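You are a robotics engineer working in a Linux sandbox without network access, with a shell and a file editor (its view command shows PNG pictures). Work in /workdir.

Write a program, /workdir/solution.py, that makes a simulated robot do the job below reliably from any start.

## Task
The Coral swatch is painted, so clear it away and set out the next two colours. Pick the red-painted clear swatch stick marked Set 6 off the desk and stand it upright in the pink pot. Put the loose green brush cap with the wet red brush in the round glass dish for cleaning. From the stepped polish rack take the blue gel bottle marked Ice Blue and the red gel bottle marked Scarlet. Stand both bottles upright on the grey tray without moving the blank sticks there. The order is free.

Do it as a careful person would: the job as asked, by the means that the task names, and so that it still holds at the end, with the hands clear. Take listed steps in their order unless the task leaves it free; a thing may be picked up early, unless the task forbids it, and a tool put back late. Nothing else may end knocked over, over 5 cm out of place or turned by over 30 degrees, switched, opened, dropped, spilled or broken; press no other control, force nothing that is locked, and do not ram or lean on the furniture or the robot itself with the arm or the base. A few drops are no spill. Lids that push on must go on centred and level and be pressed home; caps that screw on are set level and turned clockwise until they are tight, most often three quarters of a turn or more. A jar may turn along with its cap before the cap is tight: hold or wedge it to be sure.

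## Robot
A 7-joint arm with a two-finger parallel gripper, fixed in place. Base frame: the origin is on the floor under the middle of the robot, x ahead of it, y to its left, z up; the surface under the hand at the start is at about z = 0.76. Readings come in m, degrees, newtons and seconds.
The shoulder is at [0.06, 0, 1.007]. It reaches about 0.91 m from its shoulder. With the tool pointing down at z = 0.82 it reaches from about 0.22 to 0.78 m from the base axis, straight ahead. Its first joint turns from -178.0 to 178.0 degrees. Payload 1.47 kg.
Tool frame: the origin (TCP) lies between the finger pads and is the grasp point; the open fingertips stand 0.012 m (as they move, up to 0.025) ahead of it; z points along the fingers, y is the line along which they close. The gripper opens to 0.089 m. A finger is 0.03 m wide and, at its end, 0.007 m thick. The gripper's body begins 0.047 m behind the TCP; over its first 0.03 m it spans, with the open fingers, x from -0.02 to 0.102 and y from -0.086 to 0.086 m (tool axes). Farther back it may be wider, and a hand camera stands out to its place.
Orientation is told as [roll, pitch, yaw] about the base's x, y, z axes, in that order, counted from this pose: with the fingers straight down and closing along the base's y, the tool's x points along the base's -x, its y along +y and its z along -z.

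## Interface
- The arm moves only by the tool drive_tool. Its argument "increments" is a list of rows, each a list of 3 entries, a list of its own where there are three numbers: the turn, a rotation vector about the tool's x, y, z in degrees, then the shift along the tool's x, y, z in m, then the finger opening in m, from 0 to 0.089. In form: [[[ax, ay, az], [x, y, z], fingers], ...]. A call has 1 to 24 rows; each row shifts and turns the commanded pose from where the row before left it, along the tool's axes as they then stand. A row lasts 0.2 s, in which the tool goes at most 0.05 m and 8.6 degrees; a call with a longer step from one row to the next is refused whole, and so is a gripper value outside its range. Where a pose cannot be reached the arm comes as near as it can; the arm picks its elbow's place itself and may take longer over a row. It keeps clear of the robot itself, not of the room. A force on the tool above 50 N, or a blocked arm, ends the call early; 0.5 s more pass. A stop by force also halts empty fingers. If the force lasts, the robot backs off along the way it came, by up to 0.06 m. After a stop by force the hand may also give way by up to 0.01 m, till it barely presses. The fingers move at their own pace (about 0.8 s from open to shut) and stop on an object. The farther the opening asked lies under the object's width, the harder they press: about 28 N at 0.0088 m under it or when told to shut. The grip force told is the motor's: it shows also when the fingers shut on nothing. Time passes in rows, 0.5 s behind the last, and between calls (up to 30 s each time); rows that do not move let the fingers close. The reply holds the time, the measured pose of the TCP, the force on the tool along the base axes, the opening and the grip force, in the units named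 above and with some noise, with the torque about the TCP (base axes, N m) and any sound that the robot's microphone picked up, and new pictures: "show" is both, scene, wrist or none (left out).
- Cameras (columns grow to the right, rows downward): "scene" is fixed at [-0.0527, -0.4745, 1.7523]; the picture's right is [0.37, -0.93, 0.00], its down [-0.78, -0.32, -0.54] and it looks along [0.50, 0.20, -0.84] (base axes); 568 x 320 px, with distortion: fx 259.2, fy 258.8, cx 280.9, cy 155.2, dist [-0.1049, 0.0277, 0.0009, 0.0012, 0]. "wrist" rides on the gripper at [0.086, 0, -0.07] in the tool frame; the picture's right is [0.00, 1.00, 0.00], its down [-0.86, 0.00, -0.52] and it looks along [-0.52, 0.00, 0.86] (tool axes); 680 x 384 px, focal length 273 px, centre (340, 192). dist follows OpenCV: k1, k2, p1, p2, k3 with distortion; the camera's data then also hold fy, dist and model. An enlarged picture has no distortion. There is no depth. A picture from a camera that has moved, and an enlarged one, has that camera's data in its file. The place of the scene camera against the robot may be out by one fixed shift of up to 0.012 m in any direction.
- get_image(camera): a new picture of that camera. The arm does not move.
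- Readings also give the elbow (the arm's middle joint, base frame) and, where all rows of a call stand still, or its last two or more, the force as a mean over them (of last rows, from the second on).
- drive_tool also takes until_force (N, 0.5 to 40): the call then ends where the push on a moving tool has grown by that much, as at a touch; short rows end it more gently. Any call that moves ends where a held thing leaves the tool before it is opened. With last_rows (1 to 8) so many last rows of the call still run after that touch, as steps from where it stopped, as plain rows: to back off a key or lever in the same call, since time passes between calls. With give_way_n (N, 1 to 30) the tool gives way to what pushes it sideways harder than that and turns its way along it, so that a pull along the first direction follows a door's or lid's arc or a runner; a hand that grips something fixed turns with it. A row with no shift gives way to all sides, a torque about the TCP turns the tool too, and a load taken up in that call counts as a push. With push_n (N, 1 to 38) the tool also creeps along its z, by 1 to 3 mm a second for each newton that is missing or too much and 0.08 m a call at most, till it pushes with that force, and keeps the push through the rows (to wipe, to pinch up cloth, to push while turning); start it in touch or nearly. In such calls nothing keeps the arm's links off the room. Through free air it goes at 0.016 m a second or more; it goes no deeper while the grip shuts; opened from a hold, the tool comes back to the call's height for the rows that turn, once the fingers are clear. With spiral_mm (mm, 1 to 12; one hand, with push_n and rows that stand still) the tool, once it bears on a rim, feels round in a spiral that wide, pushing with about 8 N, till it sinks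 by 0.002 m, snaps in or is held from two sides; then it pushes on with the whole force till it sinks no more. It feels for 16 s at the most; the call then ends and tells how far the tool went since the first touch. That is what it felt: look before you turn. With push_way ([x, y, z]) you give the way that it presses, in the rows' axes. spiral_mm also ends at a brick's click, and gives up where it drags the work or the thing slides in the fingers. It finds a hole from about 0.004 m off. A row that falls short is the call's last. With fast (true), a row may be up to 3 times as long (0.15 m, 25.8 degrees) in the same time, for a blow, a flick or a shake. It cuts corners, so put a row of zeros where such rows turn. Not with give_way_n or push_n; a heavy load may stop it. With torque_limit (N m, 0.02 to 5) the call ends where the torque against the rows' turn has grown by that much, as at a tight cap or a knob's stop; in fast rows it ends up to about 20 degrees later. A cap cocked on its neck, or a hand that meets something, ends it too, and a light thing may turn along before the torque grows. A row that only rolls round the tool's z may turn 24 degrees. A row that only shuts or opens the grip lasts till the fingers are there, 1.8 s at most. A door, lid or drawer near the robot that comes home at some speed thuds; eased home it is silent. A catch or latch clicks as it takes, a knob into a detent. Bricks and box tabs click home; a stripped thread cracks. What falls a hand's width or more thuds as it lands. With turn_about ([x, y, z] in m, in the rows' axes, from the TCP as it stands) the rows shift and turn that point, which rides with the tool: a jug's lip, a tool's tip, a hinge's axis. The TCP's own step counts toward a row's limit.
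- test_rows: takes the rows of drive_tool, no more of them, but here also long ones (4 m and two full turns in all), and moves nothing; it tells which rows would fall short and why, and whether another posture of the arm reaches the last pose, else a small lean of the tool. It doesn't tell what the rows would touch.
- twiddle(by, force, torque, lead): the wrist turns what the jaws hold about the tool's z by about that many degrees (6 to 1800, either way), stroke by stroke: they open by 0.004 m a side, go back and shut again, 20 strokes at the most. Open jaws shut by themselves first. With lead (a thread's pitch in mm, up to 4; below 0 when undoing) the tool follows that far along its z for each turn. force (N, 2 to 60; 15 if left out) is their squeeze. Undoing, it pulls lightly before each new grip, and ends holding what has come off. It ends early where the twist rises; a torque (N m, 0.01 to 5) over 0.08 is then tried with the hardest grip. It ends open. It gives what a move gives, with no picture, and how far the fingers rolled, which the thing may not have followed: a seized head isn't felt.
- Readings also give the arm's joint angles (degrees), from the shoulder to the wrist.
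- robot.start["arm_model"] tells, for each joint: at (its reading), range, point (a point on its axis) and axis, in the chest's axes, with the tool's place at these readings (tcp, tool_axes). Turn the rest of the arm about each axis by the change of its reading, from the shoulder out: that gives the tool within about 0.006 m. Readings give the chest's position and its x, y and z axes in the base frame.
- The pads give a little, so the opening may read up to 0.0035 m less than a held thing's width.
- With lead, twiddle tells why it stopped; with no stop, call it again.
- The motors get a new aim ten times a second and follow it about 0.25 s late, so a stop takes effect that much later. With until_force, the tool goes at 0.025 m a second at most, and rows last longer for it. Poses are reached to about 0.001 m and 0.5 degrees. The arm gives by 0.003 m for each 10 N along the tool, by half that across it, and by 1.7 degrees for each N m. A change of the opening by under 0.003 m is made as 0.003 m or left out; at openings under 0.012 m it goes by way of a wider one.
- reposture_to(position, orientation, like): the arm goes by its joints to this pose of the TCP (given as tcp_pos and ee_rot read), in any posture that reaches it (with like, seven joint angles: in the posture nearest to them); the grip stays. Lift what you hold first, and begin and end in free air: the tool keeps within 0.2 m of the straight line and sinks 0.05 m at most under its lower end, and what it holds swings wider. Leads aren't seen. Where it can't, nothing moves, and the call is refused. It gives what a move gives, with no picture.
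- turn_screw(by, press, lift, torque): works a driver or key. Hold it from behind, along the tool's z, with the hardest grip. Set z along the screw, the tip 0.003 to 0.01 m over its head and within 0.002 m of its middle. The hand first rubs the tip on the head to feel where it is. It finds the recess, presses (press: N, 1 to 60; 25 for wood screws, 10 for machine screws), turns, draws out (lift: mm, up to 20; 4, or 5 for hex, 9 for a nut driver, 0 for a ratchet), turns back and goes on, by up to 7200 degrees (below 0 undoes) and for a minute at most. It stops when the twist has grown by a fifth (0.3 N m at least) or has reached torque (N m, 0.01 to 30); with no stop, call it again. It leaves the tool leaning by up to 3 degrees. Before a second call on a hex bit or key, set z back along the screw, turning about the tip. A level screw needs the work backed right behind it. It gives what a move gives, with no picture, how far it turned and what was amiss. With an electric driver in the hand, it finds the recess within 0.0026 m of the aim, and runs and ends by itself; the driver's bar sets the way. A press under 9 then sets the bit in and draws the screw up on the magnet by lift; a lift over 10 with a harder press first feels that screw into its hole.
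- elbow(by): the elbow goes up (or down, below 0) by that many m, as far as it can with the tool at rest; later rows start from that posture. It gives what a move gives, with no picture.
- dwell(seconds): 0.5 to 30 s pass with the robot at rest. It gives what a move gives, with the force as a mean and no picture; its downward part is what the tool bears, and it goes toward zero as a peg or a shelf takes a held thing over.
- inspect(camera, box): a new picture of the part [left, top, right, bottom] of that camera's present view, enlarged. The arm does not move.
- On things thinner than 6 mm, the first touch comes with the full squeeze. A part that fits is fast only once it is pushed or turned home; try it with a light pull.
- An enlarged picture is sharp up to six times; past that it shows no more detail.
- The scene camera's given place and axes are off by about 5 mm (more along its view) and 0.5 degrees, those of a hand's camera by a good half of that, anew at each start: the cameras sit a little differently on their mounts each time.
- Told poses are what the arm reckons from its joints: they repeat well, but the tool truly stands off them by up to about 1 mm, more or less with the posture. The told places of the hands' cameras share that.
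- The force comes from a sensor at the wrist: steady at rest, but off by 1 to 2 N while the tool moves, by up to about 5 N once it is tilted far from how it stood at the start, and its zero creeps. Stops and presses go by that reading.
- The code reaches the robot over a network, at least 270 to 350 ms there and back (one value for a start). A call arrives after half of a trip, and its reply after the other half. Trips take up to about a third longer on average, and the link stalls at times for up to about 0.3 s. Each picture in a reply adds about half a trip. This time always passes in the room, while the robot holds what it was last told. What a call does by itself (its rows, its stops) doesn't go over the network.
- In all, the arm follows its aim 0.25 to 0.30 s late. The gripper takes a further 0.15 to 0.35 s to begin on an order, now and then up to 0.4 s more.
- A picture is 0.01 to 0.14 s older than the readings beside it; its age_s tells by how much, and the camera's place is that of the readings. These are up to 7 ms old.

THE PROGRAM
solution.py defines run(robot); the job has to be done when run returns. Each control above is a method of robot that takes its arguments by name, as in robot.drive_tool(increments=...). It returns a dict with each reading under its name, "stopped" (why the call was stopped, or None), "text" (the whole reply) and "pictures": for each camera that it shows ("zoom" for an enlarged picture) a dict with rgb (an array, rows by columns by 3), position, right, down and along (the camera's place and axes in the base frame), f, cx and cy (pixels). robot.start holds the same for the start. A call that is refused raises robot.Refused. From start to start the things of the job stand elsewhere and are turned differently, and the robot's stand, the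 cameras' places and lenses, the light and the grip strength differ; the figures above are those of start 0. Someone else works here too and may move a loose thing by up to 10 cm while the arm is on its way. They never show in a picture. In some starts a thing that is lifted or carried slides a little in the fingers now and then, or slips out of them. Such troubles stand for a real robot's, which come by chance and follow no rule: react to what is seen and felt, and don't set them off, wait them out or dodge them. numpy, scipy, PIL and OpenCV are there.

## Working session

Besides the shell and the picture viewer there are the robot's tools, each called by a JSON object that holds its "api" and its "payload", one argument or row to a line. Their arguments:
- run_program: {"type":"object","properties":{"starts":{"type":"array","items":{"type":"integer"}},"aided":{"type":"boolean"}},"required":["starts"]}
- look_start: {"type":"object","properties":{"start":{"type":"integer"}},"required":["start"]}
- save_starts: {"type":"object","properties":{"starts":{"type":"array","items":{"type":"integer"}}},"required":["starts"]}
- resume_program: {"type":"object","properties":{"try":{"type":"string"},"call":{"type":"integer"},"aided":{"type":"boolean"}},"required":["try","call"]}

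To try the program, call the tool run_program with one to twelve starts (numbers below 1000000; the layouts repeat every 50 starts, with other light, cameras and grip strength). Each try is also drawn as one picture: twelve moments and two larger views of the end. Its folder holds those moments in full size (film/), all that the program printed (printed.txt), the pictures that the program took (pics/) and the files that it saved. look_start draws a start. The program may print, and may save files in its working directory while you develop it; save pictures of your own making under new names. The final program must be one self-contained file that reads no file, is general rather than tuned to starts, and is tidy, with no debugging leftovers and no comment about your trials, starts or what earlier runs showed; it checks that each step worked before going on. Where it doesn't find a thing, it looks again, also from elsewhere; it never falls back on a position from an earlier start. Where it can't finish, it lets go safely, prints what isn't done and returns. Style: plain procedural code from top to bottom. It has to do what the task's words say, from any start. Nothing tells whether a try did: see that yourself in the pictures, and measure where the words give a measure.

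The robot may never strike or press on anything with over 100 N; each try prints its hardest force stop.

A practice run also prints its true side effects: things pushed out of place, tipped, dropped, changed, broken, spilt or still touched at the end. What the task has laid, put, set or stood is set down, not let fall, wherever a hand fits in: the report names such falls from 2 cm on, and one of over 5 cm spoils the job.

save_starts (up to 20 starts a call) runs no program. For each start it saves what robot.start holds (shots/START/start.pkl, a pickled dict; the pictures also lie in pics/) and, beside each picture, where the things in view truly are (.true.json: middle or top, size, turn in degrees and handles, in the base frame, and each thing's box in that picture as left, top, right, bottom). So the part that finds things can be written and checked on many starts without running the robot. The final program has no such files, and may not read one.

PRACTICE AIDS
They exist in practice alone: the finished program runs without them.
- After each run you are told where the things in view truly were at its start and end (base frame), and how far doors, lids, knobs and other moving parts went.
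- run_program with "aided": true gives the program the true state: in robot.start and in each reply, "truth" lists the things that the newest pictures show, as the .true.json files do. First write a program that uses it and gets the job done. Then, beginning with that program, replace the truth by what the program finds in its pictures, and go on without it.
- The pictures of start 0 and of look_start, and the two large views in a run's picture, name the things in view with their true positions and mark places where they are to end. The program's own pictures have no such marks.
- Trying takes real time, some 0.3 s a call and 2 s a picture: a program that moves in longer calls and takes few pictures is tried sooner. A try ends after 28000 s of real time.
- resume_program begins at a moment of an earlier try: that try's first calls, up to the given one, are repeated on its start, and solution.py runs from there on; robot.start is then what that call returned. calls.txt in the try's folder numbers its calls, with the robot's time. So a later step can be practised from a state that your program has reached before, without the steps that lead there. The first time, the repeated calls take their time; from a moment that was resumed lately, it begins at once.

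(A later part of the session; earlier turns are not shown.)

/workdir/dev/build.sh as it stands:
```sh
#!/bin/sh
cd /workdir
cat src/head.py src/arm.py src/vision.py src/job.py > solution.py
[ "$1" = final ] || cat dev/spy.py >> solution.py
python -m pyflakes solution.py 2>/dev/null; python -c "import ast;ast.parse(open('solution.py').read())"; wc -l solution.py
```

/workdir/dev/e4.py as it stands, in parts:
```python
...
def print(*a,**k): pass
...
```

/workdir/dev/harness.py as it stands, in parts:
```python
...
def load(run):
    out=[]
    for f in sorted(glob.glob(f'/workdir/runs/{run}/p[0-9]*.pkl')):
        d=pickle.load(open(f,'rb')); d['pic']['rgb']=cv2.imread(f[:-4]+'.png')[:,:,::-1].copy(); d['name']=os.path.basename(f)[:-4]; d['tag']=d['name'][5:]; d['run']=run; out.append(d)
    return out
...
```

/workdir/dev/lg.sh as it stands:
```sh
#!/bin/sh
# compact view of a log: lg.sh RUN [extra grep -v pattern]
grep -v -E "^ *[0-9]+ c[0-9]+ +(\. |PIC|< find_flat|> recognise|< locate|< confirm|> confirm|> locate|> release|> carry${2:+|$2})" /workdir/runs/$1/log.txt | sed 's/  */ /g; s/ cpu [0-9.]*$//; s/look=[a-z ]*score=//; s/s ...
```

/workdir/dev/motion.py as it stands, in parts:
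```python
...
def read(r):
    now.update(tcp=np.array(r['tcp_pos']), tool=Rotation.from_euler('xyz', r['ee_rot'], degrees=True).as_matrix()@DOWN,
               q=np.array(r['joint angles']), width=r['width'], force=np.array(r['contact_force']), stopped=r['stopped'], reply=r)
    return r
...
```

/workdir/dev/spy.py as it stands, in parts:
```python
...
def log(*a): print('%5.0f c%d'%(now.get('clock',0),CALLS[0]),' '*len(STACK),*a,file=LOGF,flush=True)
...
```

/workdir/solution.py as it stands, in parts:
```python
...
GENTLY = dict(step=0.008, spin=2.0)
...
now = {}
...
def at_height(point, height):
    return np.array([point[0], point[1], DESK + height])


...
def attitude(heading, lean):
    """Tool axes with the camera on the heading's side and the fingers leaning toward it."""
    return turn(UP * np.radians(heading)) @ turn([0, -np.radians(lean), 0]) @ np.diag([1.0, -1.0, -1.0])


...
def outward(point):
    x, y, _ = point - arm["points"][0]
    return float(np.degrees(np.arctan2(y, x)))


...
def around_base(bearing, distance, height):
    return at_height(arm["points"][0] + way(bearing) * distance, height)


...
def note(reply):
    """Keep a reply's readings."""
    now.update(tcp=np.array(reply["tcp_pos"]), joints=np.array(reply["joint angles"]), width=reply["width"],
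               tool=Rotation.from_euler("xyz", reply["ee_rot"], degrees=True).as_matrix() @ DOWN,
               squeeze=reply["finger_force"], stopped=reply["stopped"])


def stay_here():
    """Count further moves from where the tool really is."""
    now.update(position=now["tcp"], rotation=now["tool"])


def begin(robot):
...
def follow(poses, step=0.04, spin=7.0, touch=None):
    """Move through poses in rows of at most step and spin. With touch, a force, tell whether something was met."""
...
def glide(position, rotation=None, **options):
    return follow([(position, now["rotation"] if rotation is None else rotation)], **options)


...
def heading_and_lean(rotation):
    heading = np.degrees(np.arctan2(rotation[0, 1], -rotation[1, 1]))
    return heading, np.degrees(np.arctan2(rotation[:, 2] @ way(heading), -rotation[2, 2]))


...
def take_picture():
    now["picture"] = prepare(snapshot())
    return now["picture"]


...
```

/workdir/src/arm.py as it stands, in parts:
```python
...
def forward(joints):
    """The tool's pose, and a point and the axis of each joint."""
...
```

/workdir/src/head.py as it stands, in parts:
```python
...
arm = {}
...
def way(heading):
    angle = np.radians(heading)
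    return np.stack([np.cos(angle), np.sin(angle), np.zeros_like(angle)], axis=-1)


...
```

```bash
cd /workdir && dev/lg.sh 034_start61 | head -60; grep -n "blocked" runs/034_start61/log.txt | cut -c1-260
```

```text
 0 c0 > survey
 44 c35 < recognise = {0.8636 [ 0.3988 -0.62 0.791 ] h0} TRUE [0.398, -0.619, 0.775] yaw -54.0 tilt 0
 44 c35 > attempt stick fn fn
 53 c41 < recognise = {0.8593 [0.3784 0.2788 0.835 ] h0} TRUE [0.376, 0.278, 0.798] yaw -87.0 tilt 0
 66 c46 < recognise = {0.9415 [ 0.3737 -0.0552 0.761 ] h72.1} TRUE [0.365, -0.074, 0.762] yaw -108.0 tilt 0
 66 c46 > pinch 0.066 52
 80 c54 < recognise = {0.7471 [ 0.3734 -0.0537 0.761 ] h71.3} TRUE [0.365, -0.074, 0.762] yaw -108.0 tilt 0
 91 c60 < pinch = [ 0.359 -0.0978 0.7876]
 94 c62 INHAND swatch stick [-6. -0. 35.] tilt 0 w 0.0105
 94 c62 > foot_in_hand pic
 94 c62 < foot_in_hand = [0.0263 0.0005 0.0768]
 94 c62 > stand_in_pot [0.0263 0.0005 0.0768] 38
 121 c68 INHAND swatch stick [-5. -0. 35.] tilt 85 w 0.0105
 121 c69 < recognise = {0.5985 [0.3771 0.2774 0.835 ] h0} TRUE [0.376, 0.278, 0.798] yaw -87.0 tilt 0
 121 c69 > foot_in_hand pic
 121 c69 < foot_in_hand = [0.026 0.0007 0.0764]
 136 c75 > stick_in_pot
 138 c76 ! stick_in_pot the arm was blocked; the commanded pose is now the measured one
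 138 c76 > recover stick
 142 c79 ! release stopped in row 3: the arm was blocked (hand on something outside); the commanded pose is now the measured one
 144 c80 ! locate the arm was blocked (hand on something outside); the commanded pose is now the measured one
 144 c80 > recover stick
 148 c83 ! release stopped in row 3: the arm was blocked (hand on something outside); the commanded pose is now the measured one
 157 c90 < recognise = {0.8245 [0.3786 0.2791 0.835 ] h0} TRUE [0.376, 0.278, 0.798] yaw -87.0 tilt 0
 163 c94 < recognise = None
 169 c99 < recognise = None
 183 c104 < recognise = None
 189 c109 < recognise = None
 195 c115 < recognise = None
 202 c121 < recognise = None
 202 c121 > survey
 255 c157 < recognise = None
 262 c163 < recognise = None
 269 c169 < recognise = None
 276 c175 < recognise = None
 276 c175 ! locate the stick is nowhere to be seen
 276 c175 > recover stick
 283 c179 < attempt = False
 283 c179 > attempt cap fn fn
 287 c184 < recognise = {0.8692 [ 0.3987 -0.6203 0.791 ] h0} TRUE [0.398, -0.619, 0.775] yaw -54.0 tilt 0
 302 c190 < recognise = {0.873 [ 0.5702 -0.3494 0.768 ] h103.9} TRUE [0.566, -0.336, 0.768] yaw 16.0 tilt 90
 312 c198 < recognise = {0.7516 [ 0.5707 -0.3477 0.768 ] h107.1} TRUE [0.566, -0.336, 0.768] yaw 16.0 tilt 90
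 329 c204 INHAND brush cap [-15. 0. 21.] tilt 55 w 0.0151
 329 c205 < recognise = {0.7831 [ 0.3984 -0.6202 0.791 ] h0} TRUE [0.398, -0.619, 0.775] yaw -54.0 tilt 0
 344 c211 > cap_is_done
 351 c218 < recognise = {0.8421 [ 0.3986 -0.6204 0.791 ] h0} TRUE [0.398, -0.62, 0.775] yaw -54.0 tilt 0
 351 c218 < cap_is_done = True
 351 c218 < attempt = True
 351 c218 > attempt blue fn fn
 351 c218 > choose_spot True
 362 c224 < recognise = {0.8472 [ 0.5802 -0.5976 0.764 ] h-1} TRUE [0.58, -0.595, 0.764] yaw -90.0 tilt 0
 362 c224 < choose_spot = [ 0.5292 -0.6371 0.764 ]
 371 c230 < fit_disc pic blue [0.8366 0.1782 0.845 ] = (0.9573,[0.8416 0.1792 0.8339])
 371 c230 < recognise = {0.7893 [0.8416 0.1792 0.8339] h0} TRUE [0.84, 0.179, 0.785] yaw -121.0 tilt 0
 371 c230 > take_standing blue
 379 c237 < fit_disc pic blue [0.8411 0.1792 0.8339] = (0.9248,[0.8419 0.1795 0.8307])
 379 c237 < recognise = {0.7776 [0.8419 0.1795 0.8307] h0} TRUE [0.84, 0.179, 0.785] yaw -121.0 tilt 0
 383 c240 < fit_disc pic blue [0.8414 0.1798 0.8307] = (0.9278,[0.8415 0.1797 0.8303])
 383 c240 < recognise = {0.7336 [0.8415 0.1797 0.8303] h0} TRUE [0.84, 0.179, 0.785] yaw -121.0 tilt 0
 386 c242 < take_standing = (55,[ 0.0076 -0. 0.0062])
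132:  138 c76    . repos 0 [0.3394 0.2875 1.1502] q [-52. -39.  62.  92.  34. 111. -32.] F [-0.2, -0.5, 0.0] w 0.0149 0.0 the arm was blocked; the commanded pose is now the measured  
133:  138 c76   ! stick_in_pot the arm was blocked; the commanded pose is now the measured one
138:  142 c79     . drive 4 [0.3358 0.2876 1.1511] q [-52. -39.  63.  91.  34. 112. -32.] F [-0.1, -0.3, 0.0] w 0.0267 0.1 stopped in row 3: the arm was blocked (hand on something out 
139:  142 c79    ! release stopped in row 3: the arm was blocked (hand on something outside); the commanded pose is now the measured one
141:  144 c80    . repos 0 [0.3321 0.2857 1.1519] q [-46. -35.  60.  94.  31. 109. -34.] F [-0.1, -0.4, 0.2] w 0.0267 0.0 the arm was blocked (hand on something outside); the command 
142:  144 c80   ! locate the arm was blocked (hand on something outside); the commanded pose is now the measured one
147:  148 c83     . drive 4 [0.3287 0.2848 1.1525] q [-46. -35.  61.  93.  30. 110. -34.] F [0.2, -0.1, 0.1] w 0.0389 0.1 stopped in row 3: the arm was blocked (hand on something out 
148:  148 c83    ! release stopped in row 3: the arm was blocked (hand on something outside); the commanded pose is now the measured one
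```

View /workdir/runs/034_start61/film.png

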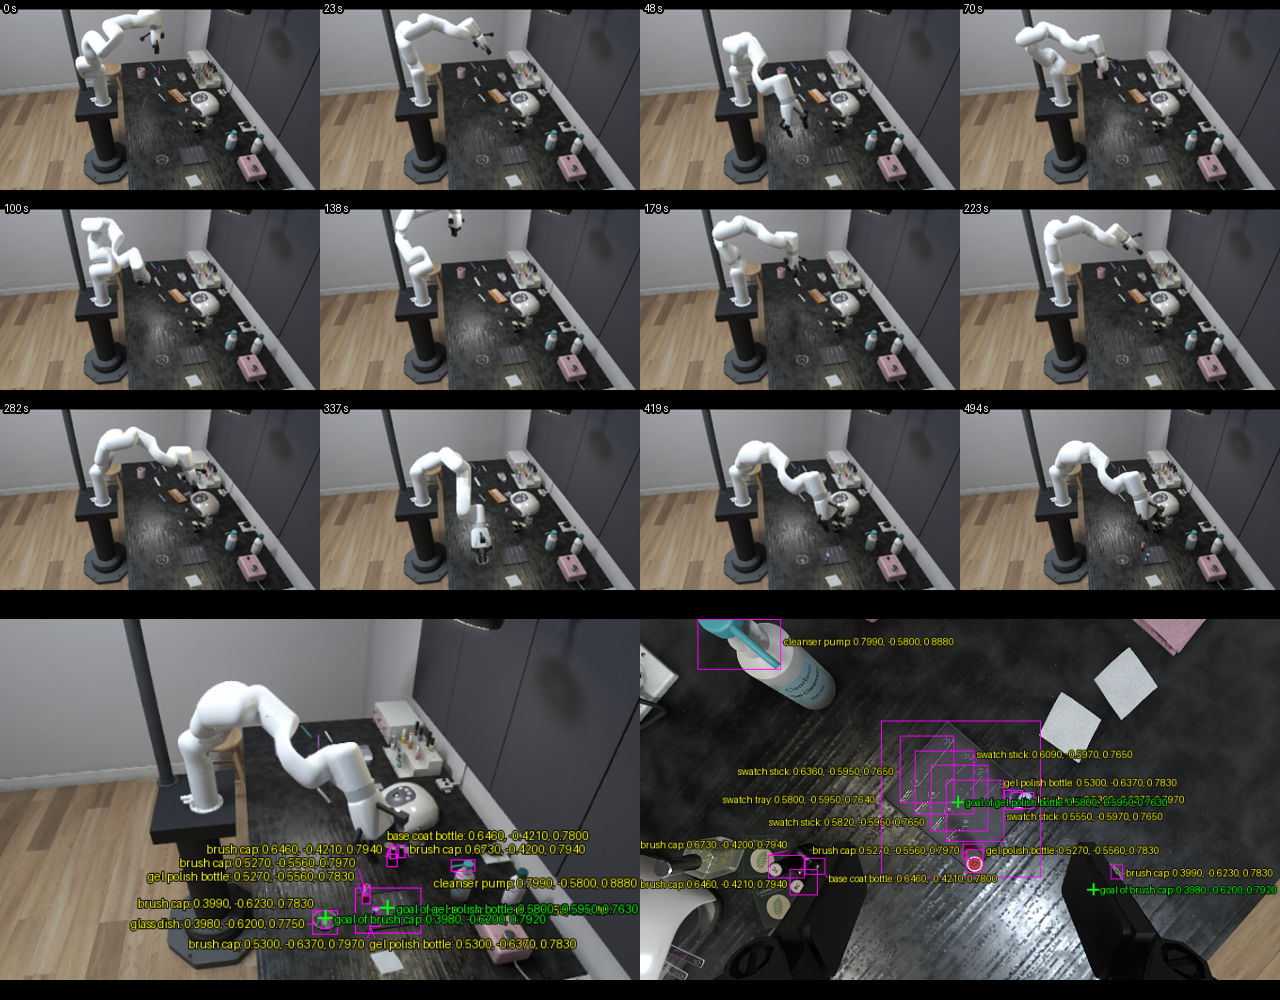

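```bash
cd /workdir && sed -n 84,152p runs/034_start61/log.txt | grep -E " \. |>" | cut -c1-150; grep -E "^ *(7[4-7]) " runs/034_start61/calls.txt | cut -c1-300
```

```text
   84 c55    . drive 7 [ 0.3589 -0.0969  0.7938] q [ -89.   16.   43.  145.   41.   58. -150.] F [0.9, 1.3, 0.6] w 0.0235 0.2  
   86 c56    . drive 8 [ 0.359  -0.0978  0.7876] q [ -88.   17.   42.  145.   41.   57. -150.] F [0.5, 1.2, 0.9] w 0.0235 0.0 stopped in row 5: the fo
   87 c57    . drive 1 [ 0.359  -0.0976  0.7875] q [ -88.   18.   42.  145.   41.   57. -150.] F [0.5, 2.0, 4.2] w 0.0235 0.0  
   89 c58    . drive 1 [ 0.3579 -0.0975  0.7872] q [ -89.   17.   42.  145.   41.   57. -150.] F [-1.5, 1.7, 8.5] w 0.0105 3.4  
   90 c59    . drive 2 [ 0.3579 -0.0975  0.7872] q [ -89.   18.   42.  145.   41.   57. -150.] F [-1.4, 1.7, 8.2] w 0.0105 2.8  
   91 c60    . drive 1 [ 0.3589 -0.0965  0.7886] q [ -89.   17.   42.  145.   41.   57. -150.] F [0.9, 1.3, 0.6] w 0.0105 2.9  
   94 c61   . drive 9 [ 0.3586 -0.0969  0.8233] q [ -90.    9.   44.  146.   44.   65. -150.] F [0.9, 1.2, 0.4] w 0.0105 3.2  
   94 c62   > foot_in_hand pic
   94 c62   > stand_in_pot [0.0263 0.0005 0.0768] 38
   94 c62    > carry [0.3843 0.2847 0.9427] R[ 41. -33.] 0.1827 (0.33,0.6) True
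  100 c63     . drive 24 [ 0.3645 -0.098   0.9439] q [ -88.  -27.   43.  142.   46.   85. -138.] F [0.6, 1.1, 0.2] w 0.0105 3.6  
  105 c64     . drive 18 [ 0.3745 -0.1019  0.9432] q [ -84.  -49.   55.  143.   40.   75. -125.] F [0.0, -0.4, 0.3] w 0.0105 3.4  
  110 c65     . drive 24 [0.4324 0.0698 0.9428] q [-75. -59.  66. 133.  52.  84. -89.] F [0.3, -0.6, 0.5] w 0.0105 3.5  
  116 c66     . drive 24 [0.3999 0.2486 0.9425] q [-62. -68.  70. 124.  60.  93. -54.] F [-0.1, -0.4, 0.0] w 0.0105 3.6  
  121 c67     . drive 22 [0.3859 0.2855 0.9426] q [-85. -67.  86.  87.  46. 120. -41.] F [-1.1, -1.4, 0.3] w 0.0105 4.0  
  121 c67    > confirm pot 0.13
  121 c67     > recognise pot [0.3784 0.2788 0.835 ] 0.12 0.85
  121 c69    > foot_in_hand pic
  127 c70    . drive 17 [0.3827 0.2825 0.8473] q [-82. -74.  93.  96.  52. 111. -42.] F [-0.8, -0.9, -0.1] w 0.0105 4.0  
  130 c71    . drive 10 [0.3826 0.2829 0.8405] q [-82. -74.  93.  96.  53. 111. -41.] F [-0.8, -1.0, 0.5] w 0.0105 3.3 stopped in row 9: the force on 
  130 c71    > release 0.015 [0.0246 0.0215 0.0503]
  131 c72     . drive 1 [0.3826 0.2829 0.8405] q [-82. -74.  93.  96.  53. 111. -41.] F [-1.0, -1.0, 0.4] w 0.0149 0.1  
  132 c73     . drive 2 [0.3826 0.2829 0.8405] q [-82. -74.  93.  96.  53. 111. -41.] F [-0.9, -0.8, 0.1] w 0.0149 0.0  
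  135 c74     . drive 7 [0.4078 0.3039 0.8915] q [-90. -70.  93.  83.  50. 117. -38.] F [-1.4, -1.1, 0.1] w 0.0149 0.0  
  136 c75     . drive 3 [0.4073 0.3035 0.9808] q [-93. -64.  88.  74.  45. 126. -38.] F [-1.0, -1.1, 0.0] w 0.0149 0.0  
  136 c75   > stick_in_pot
  138 c76    . repos 0 [0.3394 0.2875 1.1502] q [-52. -39.  62.  92.  34. 111. -32.] F [-0.2, -0.5, 0.0] w 0.0149 0.0 the arm was blocked; the command
  138 c76   > recover stick
  138 c76    > release 0.0269 [0.   0.   0.03]
  140 c77     . drive 1 [0.339  0.2879 1.1501] q [-52. -39.  62.  92.  34. 111. -32.] F [0.4, -0.7, 0.3] w 0.0267 0.0  
  141 c78     . drive 2 [0.339  0.2879 1.1501] q [-52. -39.  62.  92.  34. 111. -32.] F [0.0, -0.4, 0.4] w 0.0267 0.1  
  142 c79     . drive 4 [0.3358 0.2876 1.1511] q [-52. -39.  63.  91.  34. 112. -32.] F [-0.1, -0.3, 0.0] w 0.0267 0.1 stopped in row 3: the arm was b
  142 c79   > locate pot
  144 c80    . repos 0 [0.3321 0.2857 1.1519] q [-46. -35.  60.  94.  31. 109. -34.] F [-0.1, -0.4, 0.2] w 0.0267 0.0 the arm was blocked (hand on som
  144 c80   > recover stick
  144 c80    > release 0.0387 [0.   0.   0.03]
  145 c81     . drive 1 [0.332  0.2858 1.1519] q [-46. -35.  60.  94.  31. 109. -34.] F [0.0, -0.4, 0.2] w 0.0389 0.0  
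  146 c82     . drive 2 [0.332  0.2858 1.1519] q [-46. -35.  60.  94.  31. 109. -34.] F [0.0, -0.5, 0.1] w 0.0389 0.1  
  148 c83     . drive 4 [0.3287 0.2848 1.1525] q [-46. -35.  61.  93.  30. 110. -34.] F [0.2, -0.1, 0.1] w 0.0389 0.1 stopped in row 3: the arm was bl
  148 c83   > locate pot
74 134.6 s drive_tool
75 136.0 s drive_tool
76 138.2 s reposture_to
77 139.6 s drive_tool
```

```bash
cd /workdir && ls runs/034_start61/film/ && python dev/sheet.py /tmp/a.png 2 1.1 runs/034_start61/film/*138* runs/034_start61/film/*000* 2>&1 | tail -1; python - <<'E'
import sys; sys.path.insert(0,'dev')
exec(open('dev/off.py').read()) if False else None
E
cat dev/off.py; cat dev/sheet.py
```

```text
00_0s.png
01_23s.png
02_48s.png
03_70s.png
04_100s.png
05_138s.png
06_179s.png
07_223s.png
08_282s.png
09_337s.png
10_419s.png
11_494s.png

import sys,glob,pickle,os,time
for f in ('head','arm','vision','job'): exec(open(f'/workdir/src/{f}.py').read())
np.set_printoptions(precision=4,suppress=True,linewidth=200)
def loadrun(run,pat='p*'):
    out=[]
    for f in sorted(glob.glob(f'/workdir/runs/{run}/{pat}.pkl')):
        d=pickle.load(open(f,'rb')); d['pic']['rgb']=cv2.imread(f[:-4]+'.png')[:,:,::-1].copy(); d['name']=os.path.basename(f)[:-4]; out.append(d)
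    return out
class Rb: start=pickle.load(open('/workdir/shots/1/start.pkl','rb'))
begin(Rb)
def overview(run):
    S=loadrun(run,'p00[0-9]_survey*')[:10]
    lens['shift']=np.zeros(3); now['width']=S[0]['width']; calibrate([d['pic'] for d in S])
    now['overview']=[prepare(d['pic']) for d in S]
    T={}
    for d in S:
        for t in d['truth'] or []: t.setdefault('centre',t.get('top')); T[(t['name'],tuple(np.round(t['centre'],2)))]=t
    return S,list(T.values())
import sys,pickle,cv2,numpy as np,os
def load(f):
    if f.endswith('.pkl'):
        d=pickle.load(open(f,'rb')); return d[0]['rgb'][:,:,::-1].copy()
    return cv2.imread(f)
out=sys.argv[1]; n=int(sys.argv[2]); sc=float(sys.argv[3])
ims=[]
for f in sys.argv[4:]:
    im=load(f); im=cv2.resize(im,(int(680*sc),int(384*sc)),interpolation=cv2.INTER_CUBIC if sc>1 else cv2.INTER_AREA)
    cv2.putText(im,os.path.basename(f)[:-4],(5,16),0,0.5,(0,255,255),1); ims.append(im)
while len(ims)%n: ims.append(ims[0]*0)
cv2.imwrite(out,np.vstack([np.hstack(ims[i:i+n]) for i in range(0,len(ims),n)]))
```

View /tmp/a.png

```text
The path /tmp/a.png does not exist. Please provide a valid path.
```

```bash
cd /workdir && cat > /tmp/t.py <<'E'
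exec(open('/workdir/dev/off.py').read())
for q in ([-93,-64,88,74,45,126,-38],[-52,-39,62,92,34,111,-32],[-46,-35,61,93,30,110,-34]):
    tcp,tool,P,A=forward(np.array(q,float)); print(tcp, 'elbow',P[2],P[3],'wrist',P[5],'mast',(P[2]-P[0])@way(118))
print(arm['points'])
E
python /tmp/t.py; grep -h -A1 "c76 \|c80 " runs/034_start61/log.txt | head -5; sed -n 152,160p runs/034_start61/log.txt | cut -c1-200; grep -l blocked runs/*/log.txt
```

```text
[0.4097 0.2981 0.9816] elbow [0.0739 0.263  1.1353] [0.1263 0.2594 1.137 ] wrist [0.4412 0.3902 1.2208] mast 0.22574377517471314
[0.339  0.2873 1.1502] elbow [-0.0534  0.1453  1.2346] [-0.0051  0.1588  1.2501] wrist [0.2871 0.2795 1.403 ] mast 0.18161479381969498
[0.3274 0.284  1.1528] elbow [-0.0566  0.1209  1.2469] [-0.0091  0.1378  1.2615] wrist [0.2804 0.2737 1.4065] mast 0.1615735599732941
[[ 0.0601  0.      1.0069]
 [ 0.0601  0.      1.0069]
 [ 0.0266  0.0824  1.2861]
 [ 0.0453  0.036   1.302 ]
 [ 0.1749 -0.286   1.3551]
 [ 0.1749 -0.286   1.3551]
 [ 0.2034 -0.3563  1.258 ]]
  138 c76    . repos 0 [0.3394 0.2875 1.1502] q [-52. -39.  62.  92.  34. 111. -32.] F [-0.2, -0.5, 0.0] w 0.0149 0.0 the arm was blocked; the commanded pose is now the measured  
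  138 c76   ! stick_in_pot the arm was blocked; the commanded pose is now the measured one
  138 c76   > recover stick
  138 c76    > release 0.0269 [0.   0.   0.03]
  140 c77     . drive 1 [0.339  0.2879 1.1501] q [-52. -39.  62.  92.  34. 111. -32.] F [0.4, -0.7, 0.3] w 0.0267 0.0  
  148 c83    < find_flat pic pot [0.6452 0.159  0.835 ] 0.34 = {look=pot score=0.2531 place=[ 0.6193 -0.0386  0.835 ] heading=0}  cpu 0.1
  151 c84    . repos 0 [0.3563 0.258  1.0015] q [ 41. -36.   0. 154.  -0.  34.   0.] F [0.3, 0.3, 0.4] w 0.0389 0.1  
  152 c85    . drive 1 [0.3566 0.259  1.002 ] q [ 41. -36.   0. 154.  -0.  34.   0.] F [0.3, 0.3, 0.2] w 0.0389 0.2  
  155 c86    . drive 1 [0.3569 0.2585 1.0022] q [ 41. -36.   0. 154.  -0.  33.   0.] F [0.8, 0.5, 0.2] w 0.0888 0.0  
  156 c87    . drive 2 [0.3569 0.2585 1.0022] q [ 41. -36.   0. 154.  -0.  33.   0.] F [0.6, 0.3, 0.3] w 0.0888 0.1  
  157 c88    . drive 1 [0.3568 0.2585 1.0022] q [ 41. -36.  -0. 154.   0.  33.  -0.] F [0.5, 0.7, 0.2] w 0.0888 0.0  
  157 c88    > recognise pot [0.3794 0.2787 0.835 ] 0.15
  157 c89     PIC p021_stick_locate_rec
  157 c89     < find_flat pic pot [0.3794 0.2787 0.835 ] 0.15 = {look=pot score=0.8092 place=[0.3783 0.2792 0.835 ] heading=0}  cpu 0.1
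runs/034_start61/log.txt
```

```bash
cd /workdir && python dev/sheet.py /tmp/a.png 2 1.1 runs/034_start61/film/05_138s.png runs/034_start61/film/00_0s.png
```

```text
(no output)
```

View /tmp/a.png

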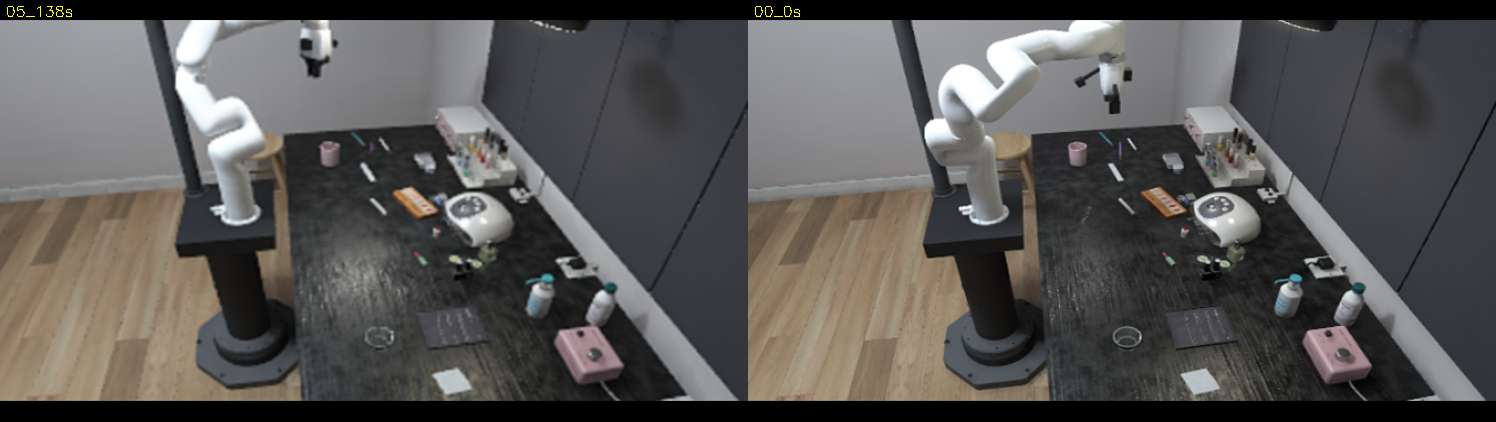

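```bash
cd /workdir && cat > /tmp/t.py <<'E'
exec(open('/workdir/dev/off.py').read())
import re
M=np.array([-0.10,0.165])
def mast(q):
    P=forward(q)[2][:,:2]; best=9
    for a,b in ((P[0],P[2]),(P[2],P[3]),(P[3],P[4])):
        s=np.clip((M-a)@(b-a)/max(1e-9,(b-a)@(b-a)),0,1); best=min(best,np.linalg.norm(M-a-s*(b-a)))
    return best
err=[]
for f in sorted(glob.glob('/workdir/runs/0[23][0-9]_*/log.txt')):
    prev=None; out=[]; mx=0
    for l in open(f):
        m=re.search(r'(c\d+) +\. (\w+) (\d+) \[[^\]]*\] q \[([^\]]*)\]',l)
        if not m: continue
        q=np.array(m[4].split(),float)
        if prev is not None:
            d=min(mast(prev+(q-prev)*s) for s in np.linspace(0.05,1,20 if np.abs(q-prev).max()>10 else 1)[::-1]) if np.abs(q-prev).max()>10 else mast(q)
            if d<0.085: out.append('%s %s %.0f'%(m[1],m[2][0],d*1000))
        mx=max(mx,abs(q[2])); prev=q
    if out or mx>45: print(f.split('/')[-2],'q3max',mx,out[:10])
E
python /tmp/t.py
```

```text
020_start59 q3max 19.0 ['c4 r 83']
021_start51 q3max 86.0 ['c2 d 77', 'c4 r 75', 'c48 r 77', 'c75 r 4']
022_start52 q3max 70.0 ['c2 d 77', 'c4 r 75', 'c42 r 84', 'c43 d 84', 'c47 d 80', 'c73 r 69', 'c74 d 69', 'c75 d 70', 'c78 d 66', 'c79 r 82']
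023_start52 q3max 70.0 ['c2 d 77', 'c4 r 75']
024_start52 q3max 55.0 []
025_start52 q3max 56.0 []
026_start52 q3max 72.0 ['c2 d 77', 'c4 r 75', 'c42 r 81', 'c43 d 81', 'c47 d 81', 'c204 r 85', 'c205 d 85', 'c207 r 75', 'c279 r 75', 'c280 d 75']
027_start53 q3max 73.0 ['c2 d 77', 'c4 r 75', 'c42 r 75', 'c43 d 75', 'c44 d 75', 'c47 d 73', 'c48 r 77']
027_start54 q3max 69.0 ['c2 d 77', 'c4 r 75', 'c48 r 53']
027_start56 q3max 113.0 ['c2 d 81', 'c4 r 79']
027_start57 q3max 77.0 ['c2 d 81', 'c4 r 79']
027_start58 q3max 67.0 ['c2 d 77', 'c4 r 75']
027_start59 q3max 72.0 ['c2 d 81', 'c4 r 78']
027_start60 q3max 73.0 ['c2 d 80', 'c4 r 78', 'c42 r 66', 'c43 d 66', 'c44 d 67', 'c47 d 71', 'c48 r 79']
027_start62 q3max 72.0 ['c2 d 77', 'c4 r 75', 'c42 r 58', 'c43 d 83', 'c44 d 85', 'c47 d 79', 'c76 r 75', 'c77 d 75', 'c78 d 75', 'c79 d 75']
028_start10 q3max 72.0 ['c2 d 77', 'c4 r 75', 'c42 r 71', 'c43 d 71', 'c44 d 71', 'c47 d 68', 'c48 r 75', 'c99 r 68', 'c100 d 68', 'c101 d 69']
029_start105 q3max 73.0 ['c2 d 81', 'c4 r 78']
029_start111 q3max 90.0 ['c2 d 77', 'c4 r 75']
030_start105 q3max 72.0 ['c2 d 77', 'c4 r 75']
031_start113 q3max 90.0 ['c2 d 81', 'c4 r 79']
031_start114 q3max 93.0 ['c2 d 77', 'c4 r 75']
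031_start115 q3max 62.0 ['c2 d 81', 'c4 r 78']
031_start116 q3max 58.0 ['c2 d 77', 'c4 r 75']
032_start50 q3max 72.0 ['c2 d 77', 'c4 r 75']
032_start54 q3max 68.0 ['c2 d 77', 'c4 r 75', 'c48 r 56']
032_start55 q3max 118.0 ['c2 d 81', 'c4 r 78']
032_start56 q3max 73.0 ['c2 d 81', 'c4 r 79']
032_start61 q3max 68.0 ['c2 d 81', 'c4 r 79', 'c48 r 79', 'c74 r 78', 'c100 r 79', 'c126 r 76', 'c152 r 79', 'c178 r 80']
032_start63 q3max 72.0 ['c2 d 77', 'c4 r 75', 'c42 r 72', 'c43 d 72', 'c44 d 73', 'c47 d 72']
032_start64 q3max 74.0 ['c2 d 77', 'c4 r 75', 'c37 r 83', 'c42 r 67', 'c43 d 67', 'c44 d 68', 'c47 d 67', 'c48 r 67', 'c67 r 67', 'c68 d 67']
032_start65 q3max 99.0 ['c2 d 77', 'c4 r 75', 'c31 r 73', 'c197 d 83', 'c246 r 81', 'c278 r 73', 'c303 d 79', 'c322 r 75', 'c323 d 79', 'c327 d 79']
033_start116 q3max 47.0 []
034_start61 q3max 93.0 ['c2 d 77', 'c4 r 75', 'c48 r 80', 'c66 d 64', 'c67 d 68', 'c76 r 50', 'c77 d 51', 'c78 d 51', 'c79 d 51', 'c80 r 62']
```

```bash
cd /workdir && ls shots | tr '\n' ' '; python - <<'E'
import pickle,numpy as np,cv2
ims=[]
for s in (0,1,11,4):
    try: d=pickle.load(open(f'shots/{s}/start.pkl','rb'))
    except Exception as e: print(e); continue
    p=d['pictures']['scene']; 
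    print(s,{k:(np.round(v,3) if k!='model' else v) for k,v in p.items() if k not in('rgb',)})
    im=cv2.resize(p['rgb'][:200,90:240,::-1],None,fx=3,fy=3,interpolation=cv2.INTER_CUBIC)
    def proj(P):
        o=P-np.array(p['position']); x=o@p['right']/(o@p['along']); y=o@p['down']/(o@p['along'])
        k1,k2,p1,p2,k3=p['dist']; r=x*x+y*y; g=1+k1*r+k2*r*r
        return ((p['cx']+p['f']*x*g-90)*3,(p['cy']+p.get('fy',p['f'])*y*g)*3)
    for z in np.arange(0.74,1.5,0.05): cv2.circle(im,tuple(int(v) for v in proj(np.array([-0.10,0.165,z]))),2,(0,0,255),-1)
    for z in (0.74,0.8,0.9): cv2.circle(im,tuple(int(v) for v in proj(np.array([0.06,0,z]))),2,(0,255,0),-1)
    ims.append(im)
cv2.imwrite('/tmp/a.png',np.hstack(ims[:3]))
E
```

```text
0 1 10 11 12 13 14 15 16 17 18 19 2 3 4 5 6 7 8 9 0 {'position': array([-0.053, -0.474,  1.752]), 'right': array([ 0.375, -0.927,  0.   ]), 'down': array([-0.78 , -0.315, -0.541]), 'along': array([ 0.501,  0.203, -0.841]), 'f': np.float64(259.2), 'cx': np.float64(280.9), 'cy': np.float64(155.2), 'fy': np.float64(258.8), 'dist': array([-0.105,  0.028,  0.001,  0.001,  0.   ]), 'model': 'radial', 'age_s': np.float64(0.098)}
1 {'position': array([ 0.766, -0.924,  1.626]), 'right': array([0.923, 0.384, 0.   ]), 'down': array([ 0.278, -0.668, -0.69 ]), 'along': array([-0.265,  0.637, -0.724]), 'f': np.float64(267.2), 'cx': np.float64(280.9), 'cy': np.float64(155.2), 'fy': np.float64(266.8), 'dist': array([-0.105,  0.028,  0.001,  0.001,  0.   ]), 'model': 'radial', 'age_s': np.float64(0.035)}
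11 {'position': array([-0.104, -0.642,  1.711]), 'right': array([ 0.589, -0.808,  0.   ]), 'down': array([-0.593, -0.432, -0.679]), 'along': array([ 0.549,  0.4  , -0.734]), 'f': np.float64(325.4), 'cx': np.float64(280.9), 'cy': np.float64(155.2), 'fy': np.float64(325.0), 'dist': array([-0.105,  0.028,  0.001,  0.001,  0.   ]), 'model': 'radial', 'age_s': np.float64(0.084)}
4 {'position': array([ 0.111, -0.969,  1.551]), 'right': array([ 0.93 , -0.367,  0.   ]), 'down': array([-0.237, -0.602, -0.762]), 'along': array([ 0.28 ,  0.709, -0.647]), 'f': np.float64(329.9), 'cx': np.float64(280.9), 'cy': np.float64(155.2), 'fy': np.float64(329.5), 'dist': array([-0.105,  0.028,  0.001,  0.001,  0.   ]), 'model': 'radial', 'age_s': np.float64(0.05)}
```

View /tmp/a.png

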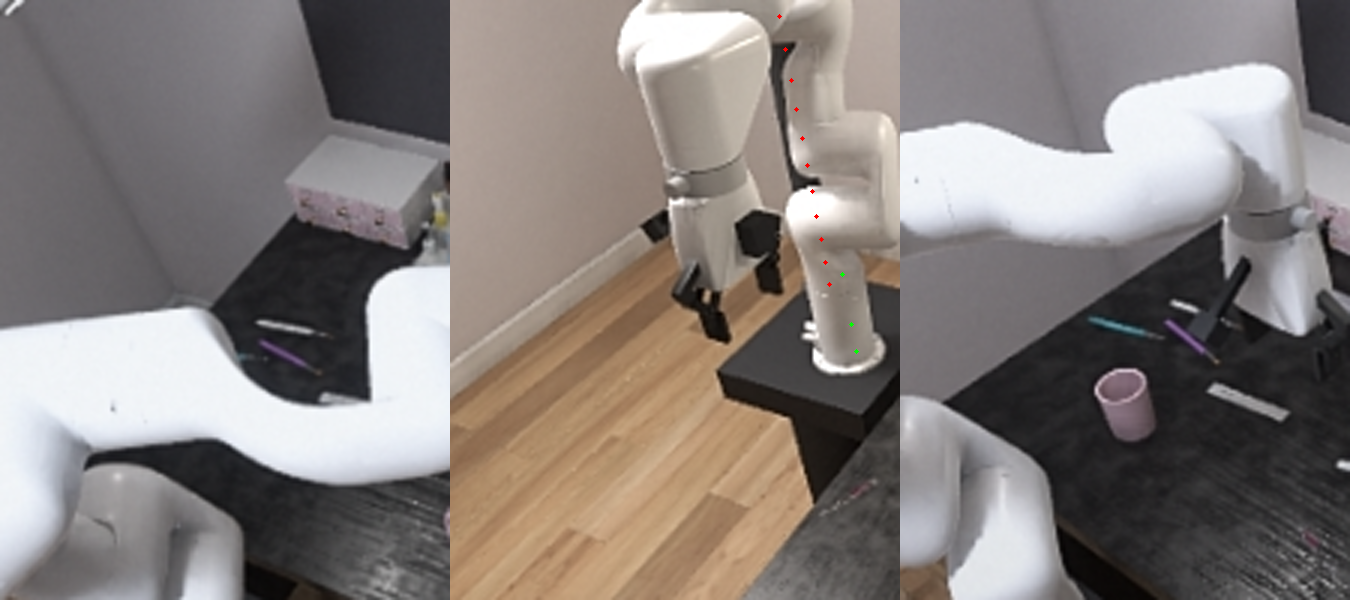

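```bash
cd /workdir && python - <<'E'
import pickle,numpy as np,cv2
ims=[]
for s in range(20):
    d=pickle.load(open(f'shots/{s}/start.pkl','rb'))
    p=d['pictures']['scene']; 
    def proj(P):
        o=P-np.array(p['position']); x=o@p['right']/(o@p['along']); y=o@p['down']/(o@p['along'])
        k1,k2,p1,p2,k3=p['dist']; r=x*x+y*y; g=1+k1*r+k2*r*r
        return np.array((p['cx']+p['f']*x*g,p['cy']+p.get('fy',p['f'])*y*g))
    c=proj(np.array([-0.10,0.165,0.95]))
    if not (20<c[0]<548 and 10<c[1]<310): continue
    o=np.array([np.clip(c[0]-50,0,468),np.clip(c[1]-80,0,160)]).astype(int)
    im=cv2.resize(p['rgb'][o[1]:o[1]+160,o[0]:o[0]+100,::-1],None,fx=2.5,fy=2.5,interpolation=cv2.INTER_CUBIC)
    for z in np.arange(0.74,1.5,0.05): cv2.circle(im,tuple(int(v) for v in (proj(np.array([-0.10,0.165,z]))-o)*2.5),2,(0,0,255),-1)
    cv2.putText(im,'%d %.1f %.1f'%(s,*p['position'][:2]),(5,16),0,0.5,(0,255,255),1)
    ims.append(im)
print(len(ims))
while len(ims)%6: ims.append(ims[0]*0)
cv2.imwrite('/tmp/a.png',np.vstack([np.hstack(ims[i:i+6]) for i in range(0,min(12,len(ims)),6)]))
E
```

```text
20
```

View /tmp/a.png

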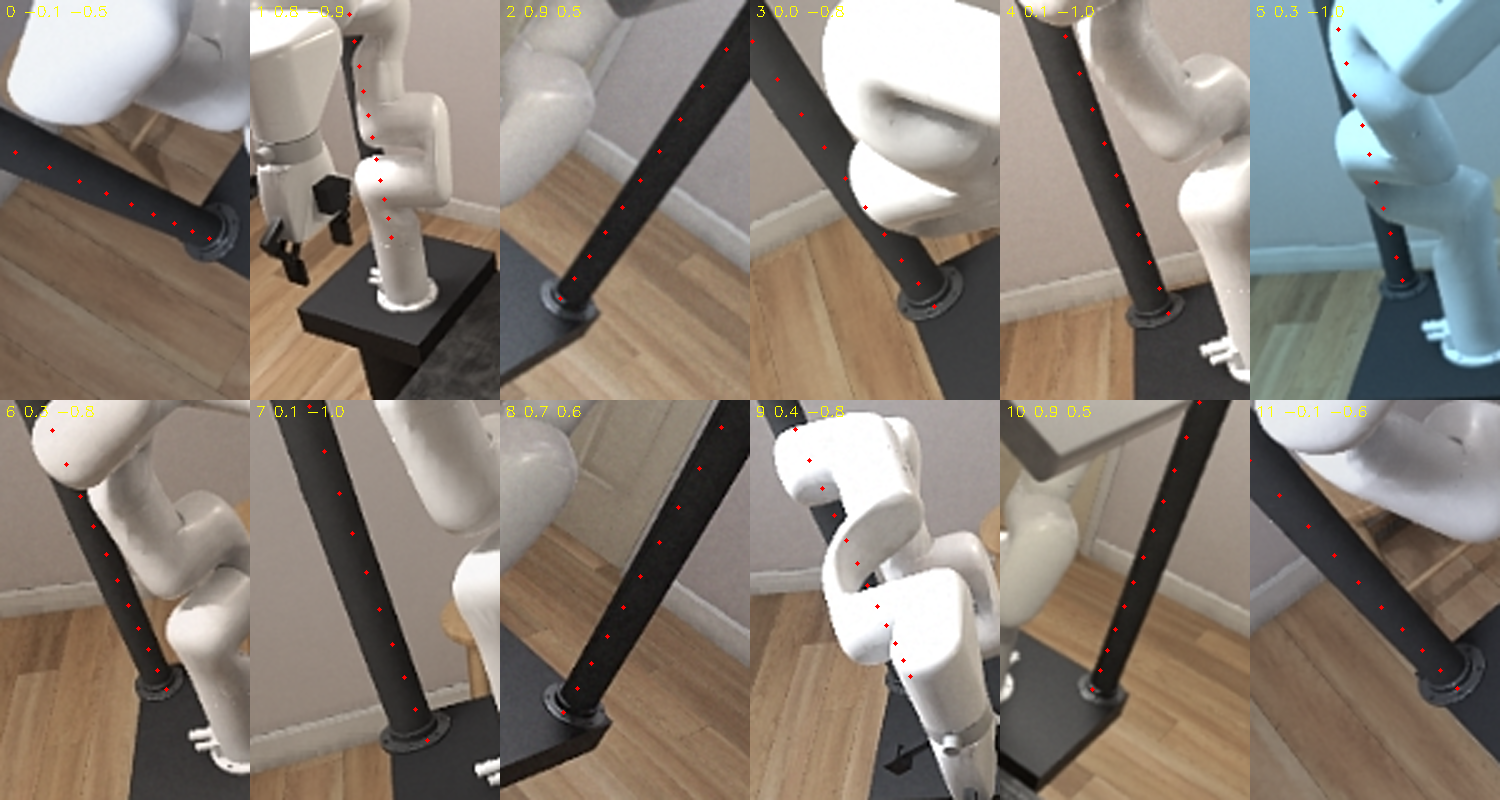

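```bash
cd /workdir && cat dev/x6.py | head -30; cat > dev/x7.py <<'E'
def _run(robot):
    begin(robot); now['opening']=0.0098
    import re
    def el():
        r=robot.elbow(by=0.3); note(r); log(r['text'][:300].replace('\n',' | '))
    rows=robot.drive_tool(increments=[[[0,0,0],[0,0,0],now['opening']]]); note(rows); stay_here()
    p=now['position']; h,l=heading_and_lean(now['rotation']); b=outward(p)
    follow([(at_height(p,0.183),now['rotation']),(around_base(b,0.48,0.183),attitude(h,0))],**GENTLY)
    el()
    for k in np.linspace(0,1,4)[1:]:
        bb=b+(41-b)*k
        glide(around_base(bb,0.48-0.05*k,0.183),attitude(h+(41-h)*k,0),**GENTLY); el()
    glide(now['position'],attitude(41,-33),**GENTLY); el()
    take_picture()
E
dev/build.sh; cat dev/x7.py >> solution.py; sed -n 58,61p runs/034_start61/calls.txt | cut -c1-200
```

```text
def _run(robot):
    print(sorted(robot.start.keys()))
    begin(robot)
    p=around_base(-30,0.36,0.04); R=attitude(-30,0)
    swing_over(p,R,OPEN); glide(p,R)
    for w in (0.089,0.08,0.072,0.064,0.05,0.036,0.024,0.01):
        grip(w); glide(p-UP*0.04,step=0.002,touch=2); print(w,round(now['tcp'][2]-DESK,4)); glide(p)
1244 solution.py
58 88.8 s drive_tool
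59 90.1 s drive_tool
60 91.1 s drive_tool
61 93.8 s drive_tool
```

{"api": "resume_program", "payload": {
  "try": "034_start61",
  "call": 61,
  "aided": true
}}

```text
start 61: the program ran to its end; ended at 131 s after 13 calls; force stops 0; side effects: swatch is still touched; picture: runs/035_start61/film.png
truly, at the start (base frame, m): swatch stick middle [0.365, -0.074, 0.762], turned -108.0 degrees; brush pot middle [0.376, 0.278, 0.798], turned -87.0 degrees; gel polish bottle middle [0.84, 0.179, 0.785], turned -121.0 degrees; swatch tray top [0.58, -0.595, 0.763], turned -90.0 degrees; gel polish bottle middle [0.908, 0.138, 0.817], turned -106.0 degrees; brush cap middle [0.566, -0.336, 0.768], turned 16.0 degrees; glass dish middle [0.398, -0.619, 0.775], turned -54.0 degrees; marker pen middle [0.501, -0.061, 0.766], turned 17.0 degrees; emery board middle [0.5, 0.18, 0.762], turned -82.0 degrees; gel polish box lid middle [0.614, -0.058, 0.779], turned to -0.0 degrees (shut 0.0, open 150.0); marker cap middle [0.517, -0.112, 0.766], turned 17.0 degrees; gel polish box middle [0.616, -0.057, 0.769], turned -72.0 degrees; mixing cup middle [0.679, -0.039, 0.768], turned -90.0 degrees; jar lid middle [0.72, 0.15, 0.781], turned -90.0 degrees; nail buffer middle [0.708, -0.052, 0.779], turned -87.0 degrees; nail buffer middle [0.704, -0.051, 0.766], turned -86.0 degrees
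truly, at the end (base frame, m): swatch stick middle [0.369, 0.265, 0.916], turned -135.0 degrees; brush pot middle [0.376, 0.278, 0.798], turned -87.0 degrees; swatch tray top [0.58, -0.595, 0.763], turned -90.0 degrees; brush cap middle [0.566, -0.336, 0.768], turned 16.0 degrees; glass dish middle [0.398, -0.619, 0.775], turned -54.0 degrees; emery board middle [0.5, 0.18, 0.762], turned -82.0 degrees; nail tip case lid middle [0.719, 0.22, 0.779], turned to -0.0 degrees (shut 0.0, open 115.0); nail tip case middle [0.72, 0.22, 0.769], turned -90.0 degrees; jar lid middle [0.72, 0.15, 0.781], turned -90.0 degrees; marker pen middle [0.501, -0.061, 0.766], turned 17.0 degrees; gel polish box lid middle [0.614, -0.058, 0.779], turned to -0.0 degrees (shut 0.0, open 150.0); gel polish box middle [0.616, -0.057, 0.769], turned -72.0 degrees; marker cap middle [0.517, -0.112, 0.766], turned 17.0 degrees
truly, parts that move: gel polish box lid turns from 0 (shut) to 150 (open) degrees: -0 at the start, -0 to -0 on the way, -0 at the end; nail tip case lid turns from 0 (shut) to 115 (open) degrees: -0 at the start, -0 to -0 on the way, -0 at the end; cleanser pump slides from 0 (shut) to 12 (open) mm: -0 at the start, -0 to -0 on the way, -0 at the end
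t 130.3 pics 1 cpu 0
```

```bash
cd /workdir && cut -c1-330 runs/035_start61/log.txt | sed 's/  */ /g' | head -24
```

```text
 95 c1 . drive 1 [ 0.3585 -0.0967 0.8231] q [ -90. 9. 44. 146. 44. 65. -150.] F [0.8, 1.2, 0.3] w 0.0105 3.2 
 100 c2 . drive 24 [ 0.4124 -0.1141 0.944 ] q [ -88. -16. 48. 134. 44. 78. -132.] F [0.8, 1.0, 0.4] w 0.0105 3.3 
 105 c3 . drive 18 [ 0.5179 -0.15 0.9435] q [-87. 11. 72. 116. -12. 61. -80.] F [-0.2, -0.3, 0.2] w 0.0105 3.4 
 106 c4 . elbow 0 [ 0.5177 -0.1498 0.9434] q [-87. 11. 72. 116. -12. 61. -80.] F [-0.1, -0.6, 0.2] w 0.0105 3.5 
 106 c4 clock: 106.1 | tcp_pos: [0.5177, -0.1498, 0.9434] | ee_rot: [-0.1, 0.0, -108.5] | contact_force: [-0.1, -0.6, 0.2] | torque: [0.09, -0.03, -0.01] | width: 0.0105 | finger_force: 3.5 | joint angles: [-87.2, 11.3, 72.5, 116.3, -12.3, 60.9, -80.4] | elbow: [0.1139, -0.0701, 1.2912] | out of reach, approached as far as t
 111 c5 . drive 21 [0.5242 0.0121 0.9428] q [-79. 4. 82. 120. -4. 59. -56.] F [0.0, -0.7, 0.3] w 0.0105 3.6 
 112 c6 . elbow 0 [0.5243 0.0123 0.9428] q [-79. 4. 82. 120. -4. 59. -56.] F [0.1, -0.6, 0.3] w 0.0105 3.0 
 112 c6 clock: 112.3 | tcp_pos: [0.5243, 0.0123, 0.9428] | ee_rot: [0.1, -0.3, -118.8] | contact_force: [0.1, -0.6, 0.3] | torque: [0.08, 0.01, 0.0] | width: 0.0105 | finger_force: 3.0 | joint angles: [-79.2, 3.6, 81.9, 120.4, -4.4, 59.2, -56.3] | elbow: [0.1159, -0.0149, 1.2993] | out of reach, approached as far as the arm 
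 117 c7 . drive 20 [0.4778 0.1615 0.9429] q [-62. -16. 79. 124. 18. 61. -44.] F [0.1, -0.2, -0.1] w 0.0105 3.5 
 118 c8 . elbow 0 [0.4778 0.1612 0.9428] q [-59. -12. 77. 124. 14. 60. -40.] F [-0.3, -0.5, 0.2] w 0.0105 3.5 
 118 c8 clock: 118.4 | tcp_pos: [0.4778, 0.1612, 0.9428] | ee_rot: [0.2, -0.1, -129.0] | contact_force: [-0.3, -0.5, 0.2] | torque: [0.06, -0.05, -0.01] | width: 0.0105 | finger_force: 3.5 | joint angles: [-58.9, -12.3, 76.6, 123.7, 13.6, 59.9, -40.5] | elbow: [0.0779, 0.0699, 1.296] | out of reach, approached as far as the 
 123 c9 . drive 19 [0.387 0.2809 0.9434] q [-41. -26. 74. 126. 28. 64. -22.] F [0.5, -0.6, 0.0] w 0.0105 3.2 
 125 c10 . elbow 0 [0.3868 0.2805 0.9424] q [-21. -11. 59. 127. 11. 59. -9.] F [-0.2, -0.6, -0.3] w 0.0105 3.2 
 125 c10 clock: 124.6 | tcp_pos: [0.3868, 0.2805, 0.9424] | ee_rot: [0.4, -0.2, -139.0] | contact_force: [-0.2, -0.6, -0.3] | torque: [0.08, -0.03, 0.0] | width: 0.0105 | finger_force: 3.2 | joint angles: [-20.8, -11.3, 59.0, 127.2, 10.8, 59.3, -8.9] | elbow: [0.0469, 0.0531, 1.3] | out of reach, approached as far as the arm 
 129 c11 . drive 17 [0.3871 0.2807 0.9419] q [ -1. 32. 54. 91. -18. 102. 17.] F [-1.0, -0.7, 0.3] w 0.0105 3.5 
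 130 c12 . elbow 0 [0.3871 0.2804 0.9421] q [ 14. 25. 33. 92. -9. 100. 9.] F [-1.0, -0.5, 0.2] w 0.0105 2.9 
 130 c12 clock: 130.3 | tcp_pos: [0.3871, 0.2804, 0.9421] | ee_rot: [-0.1, -33.2, -139.4] | contact_force: [-1.0, -0.5, 0.2] | torque: [0.05, -0.13, 0.03] | width: 0.0105 | finger_force: 2.9 | joint angles: [13.8, 25.2, 33.0, 91.9, -9.3, 100.0, 8.8] | elbow: [0.2129, 0.0669, 1.2531] | out of reach, approached as far as the ar
 130 c13 PIC p000_
 130 c13 END {'shift': array([0., 0., 0.]), 'gain': array([1., 1., 1.], dtype=float32)}
```

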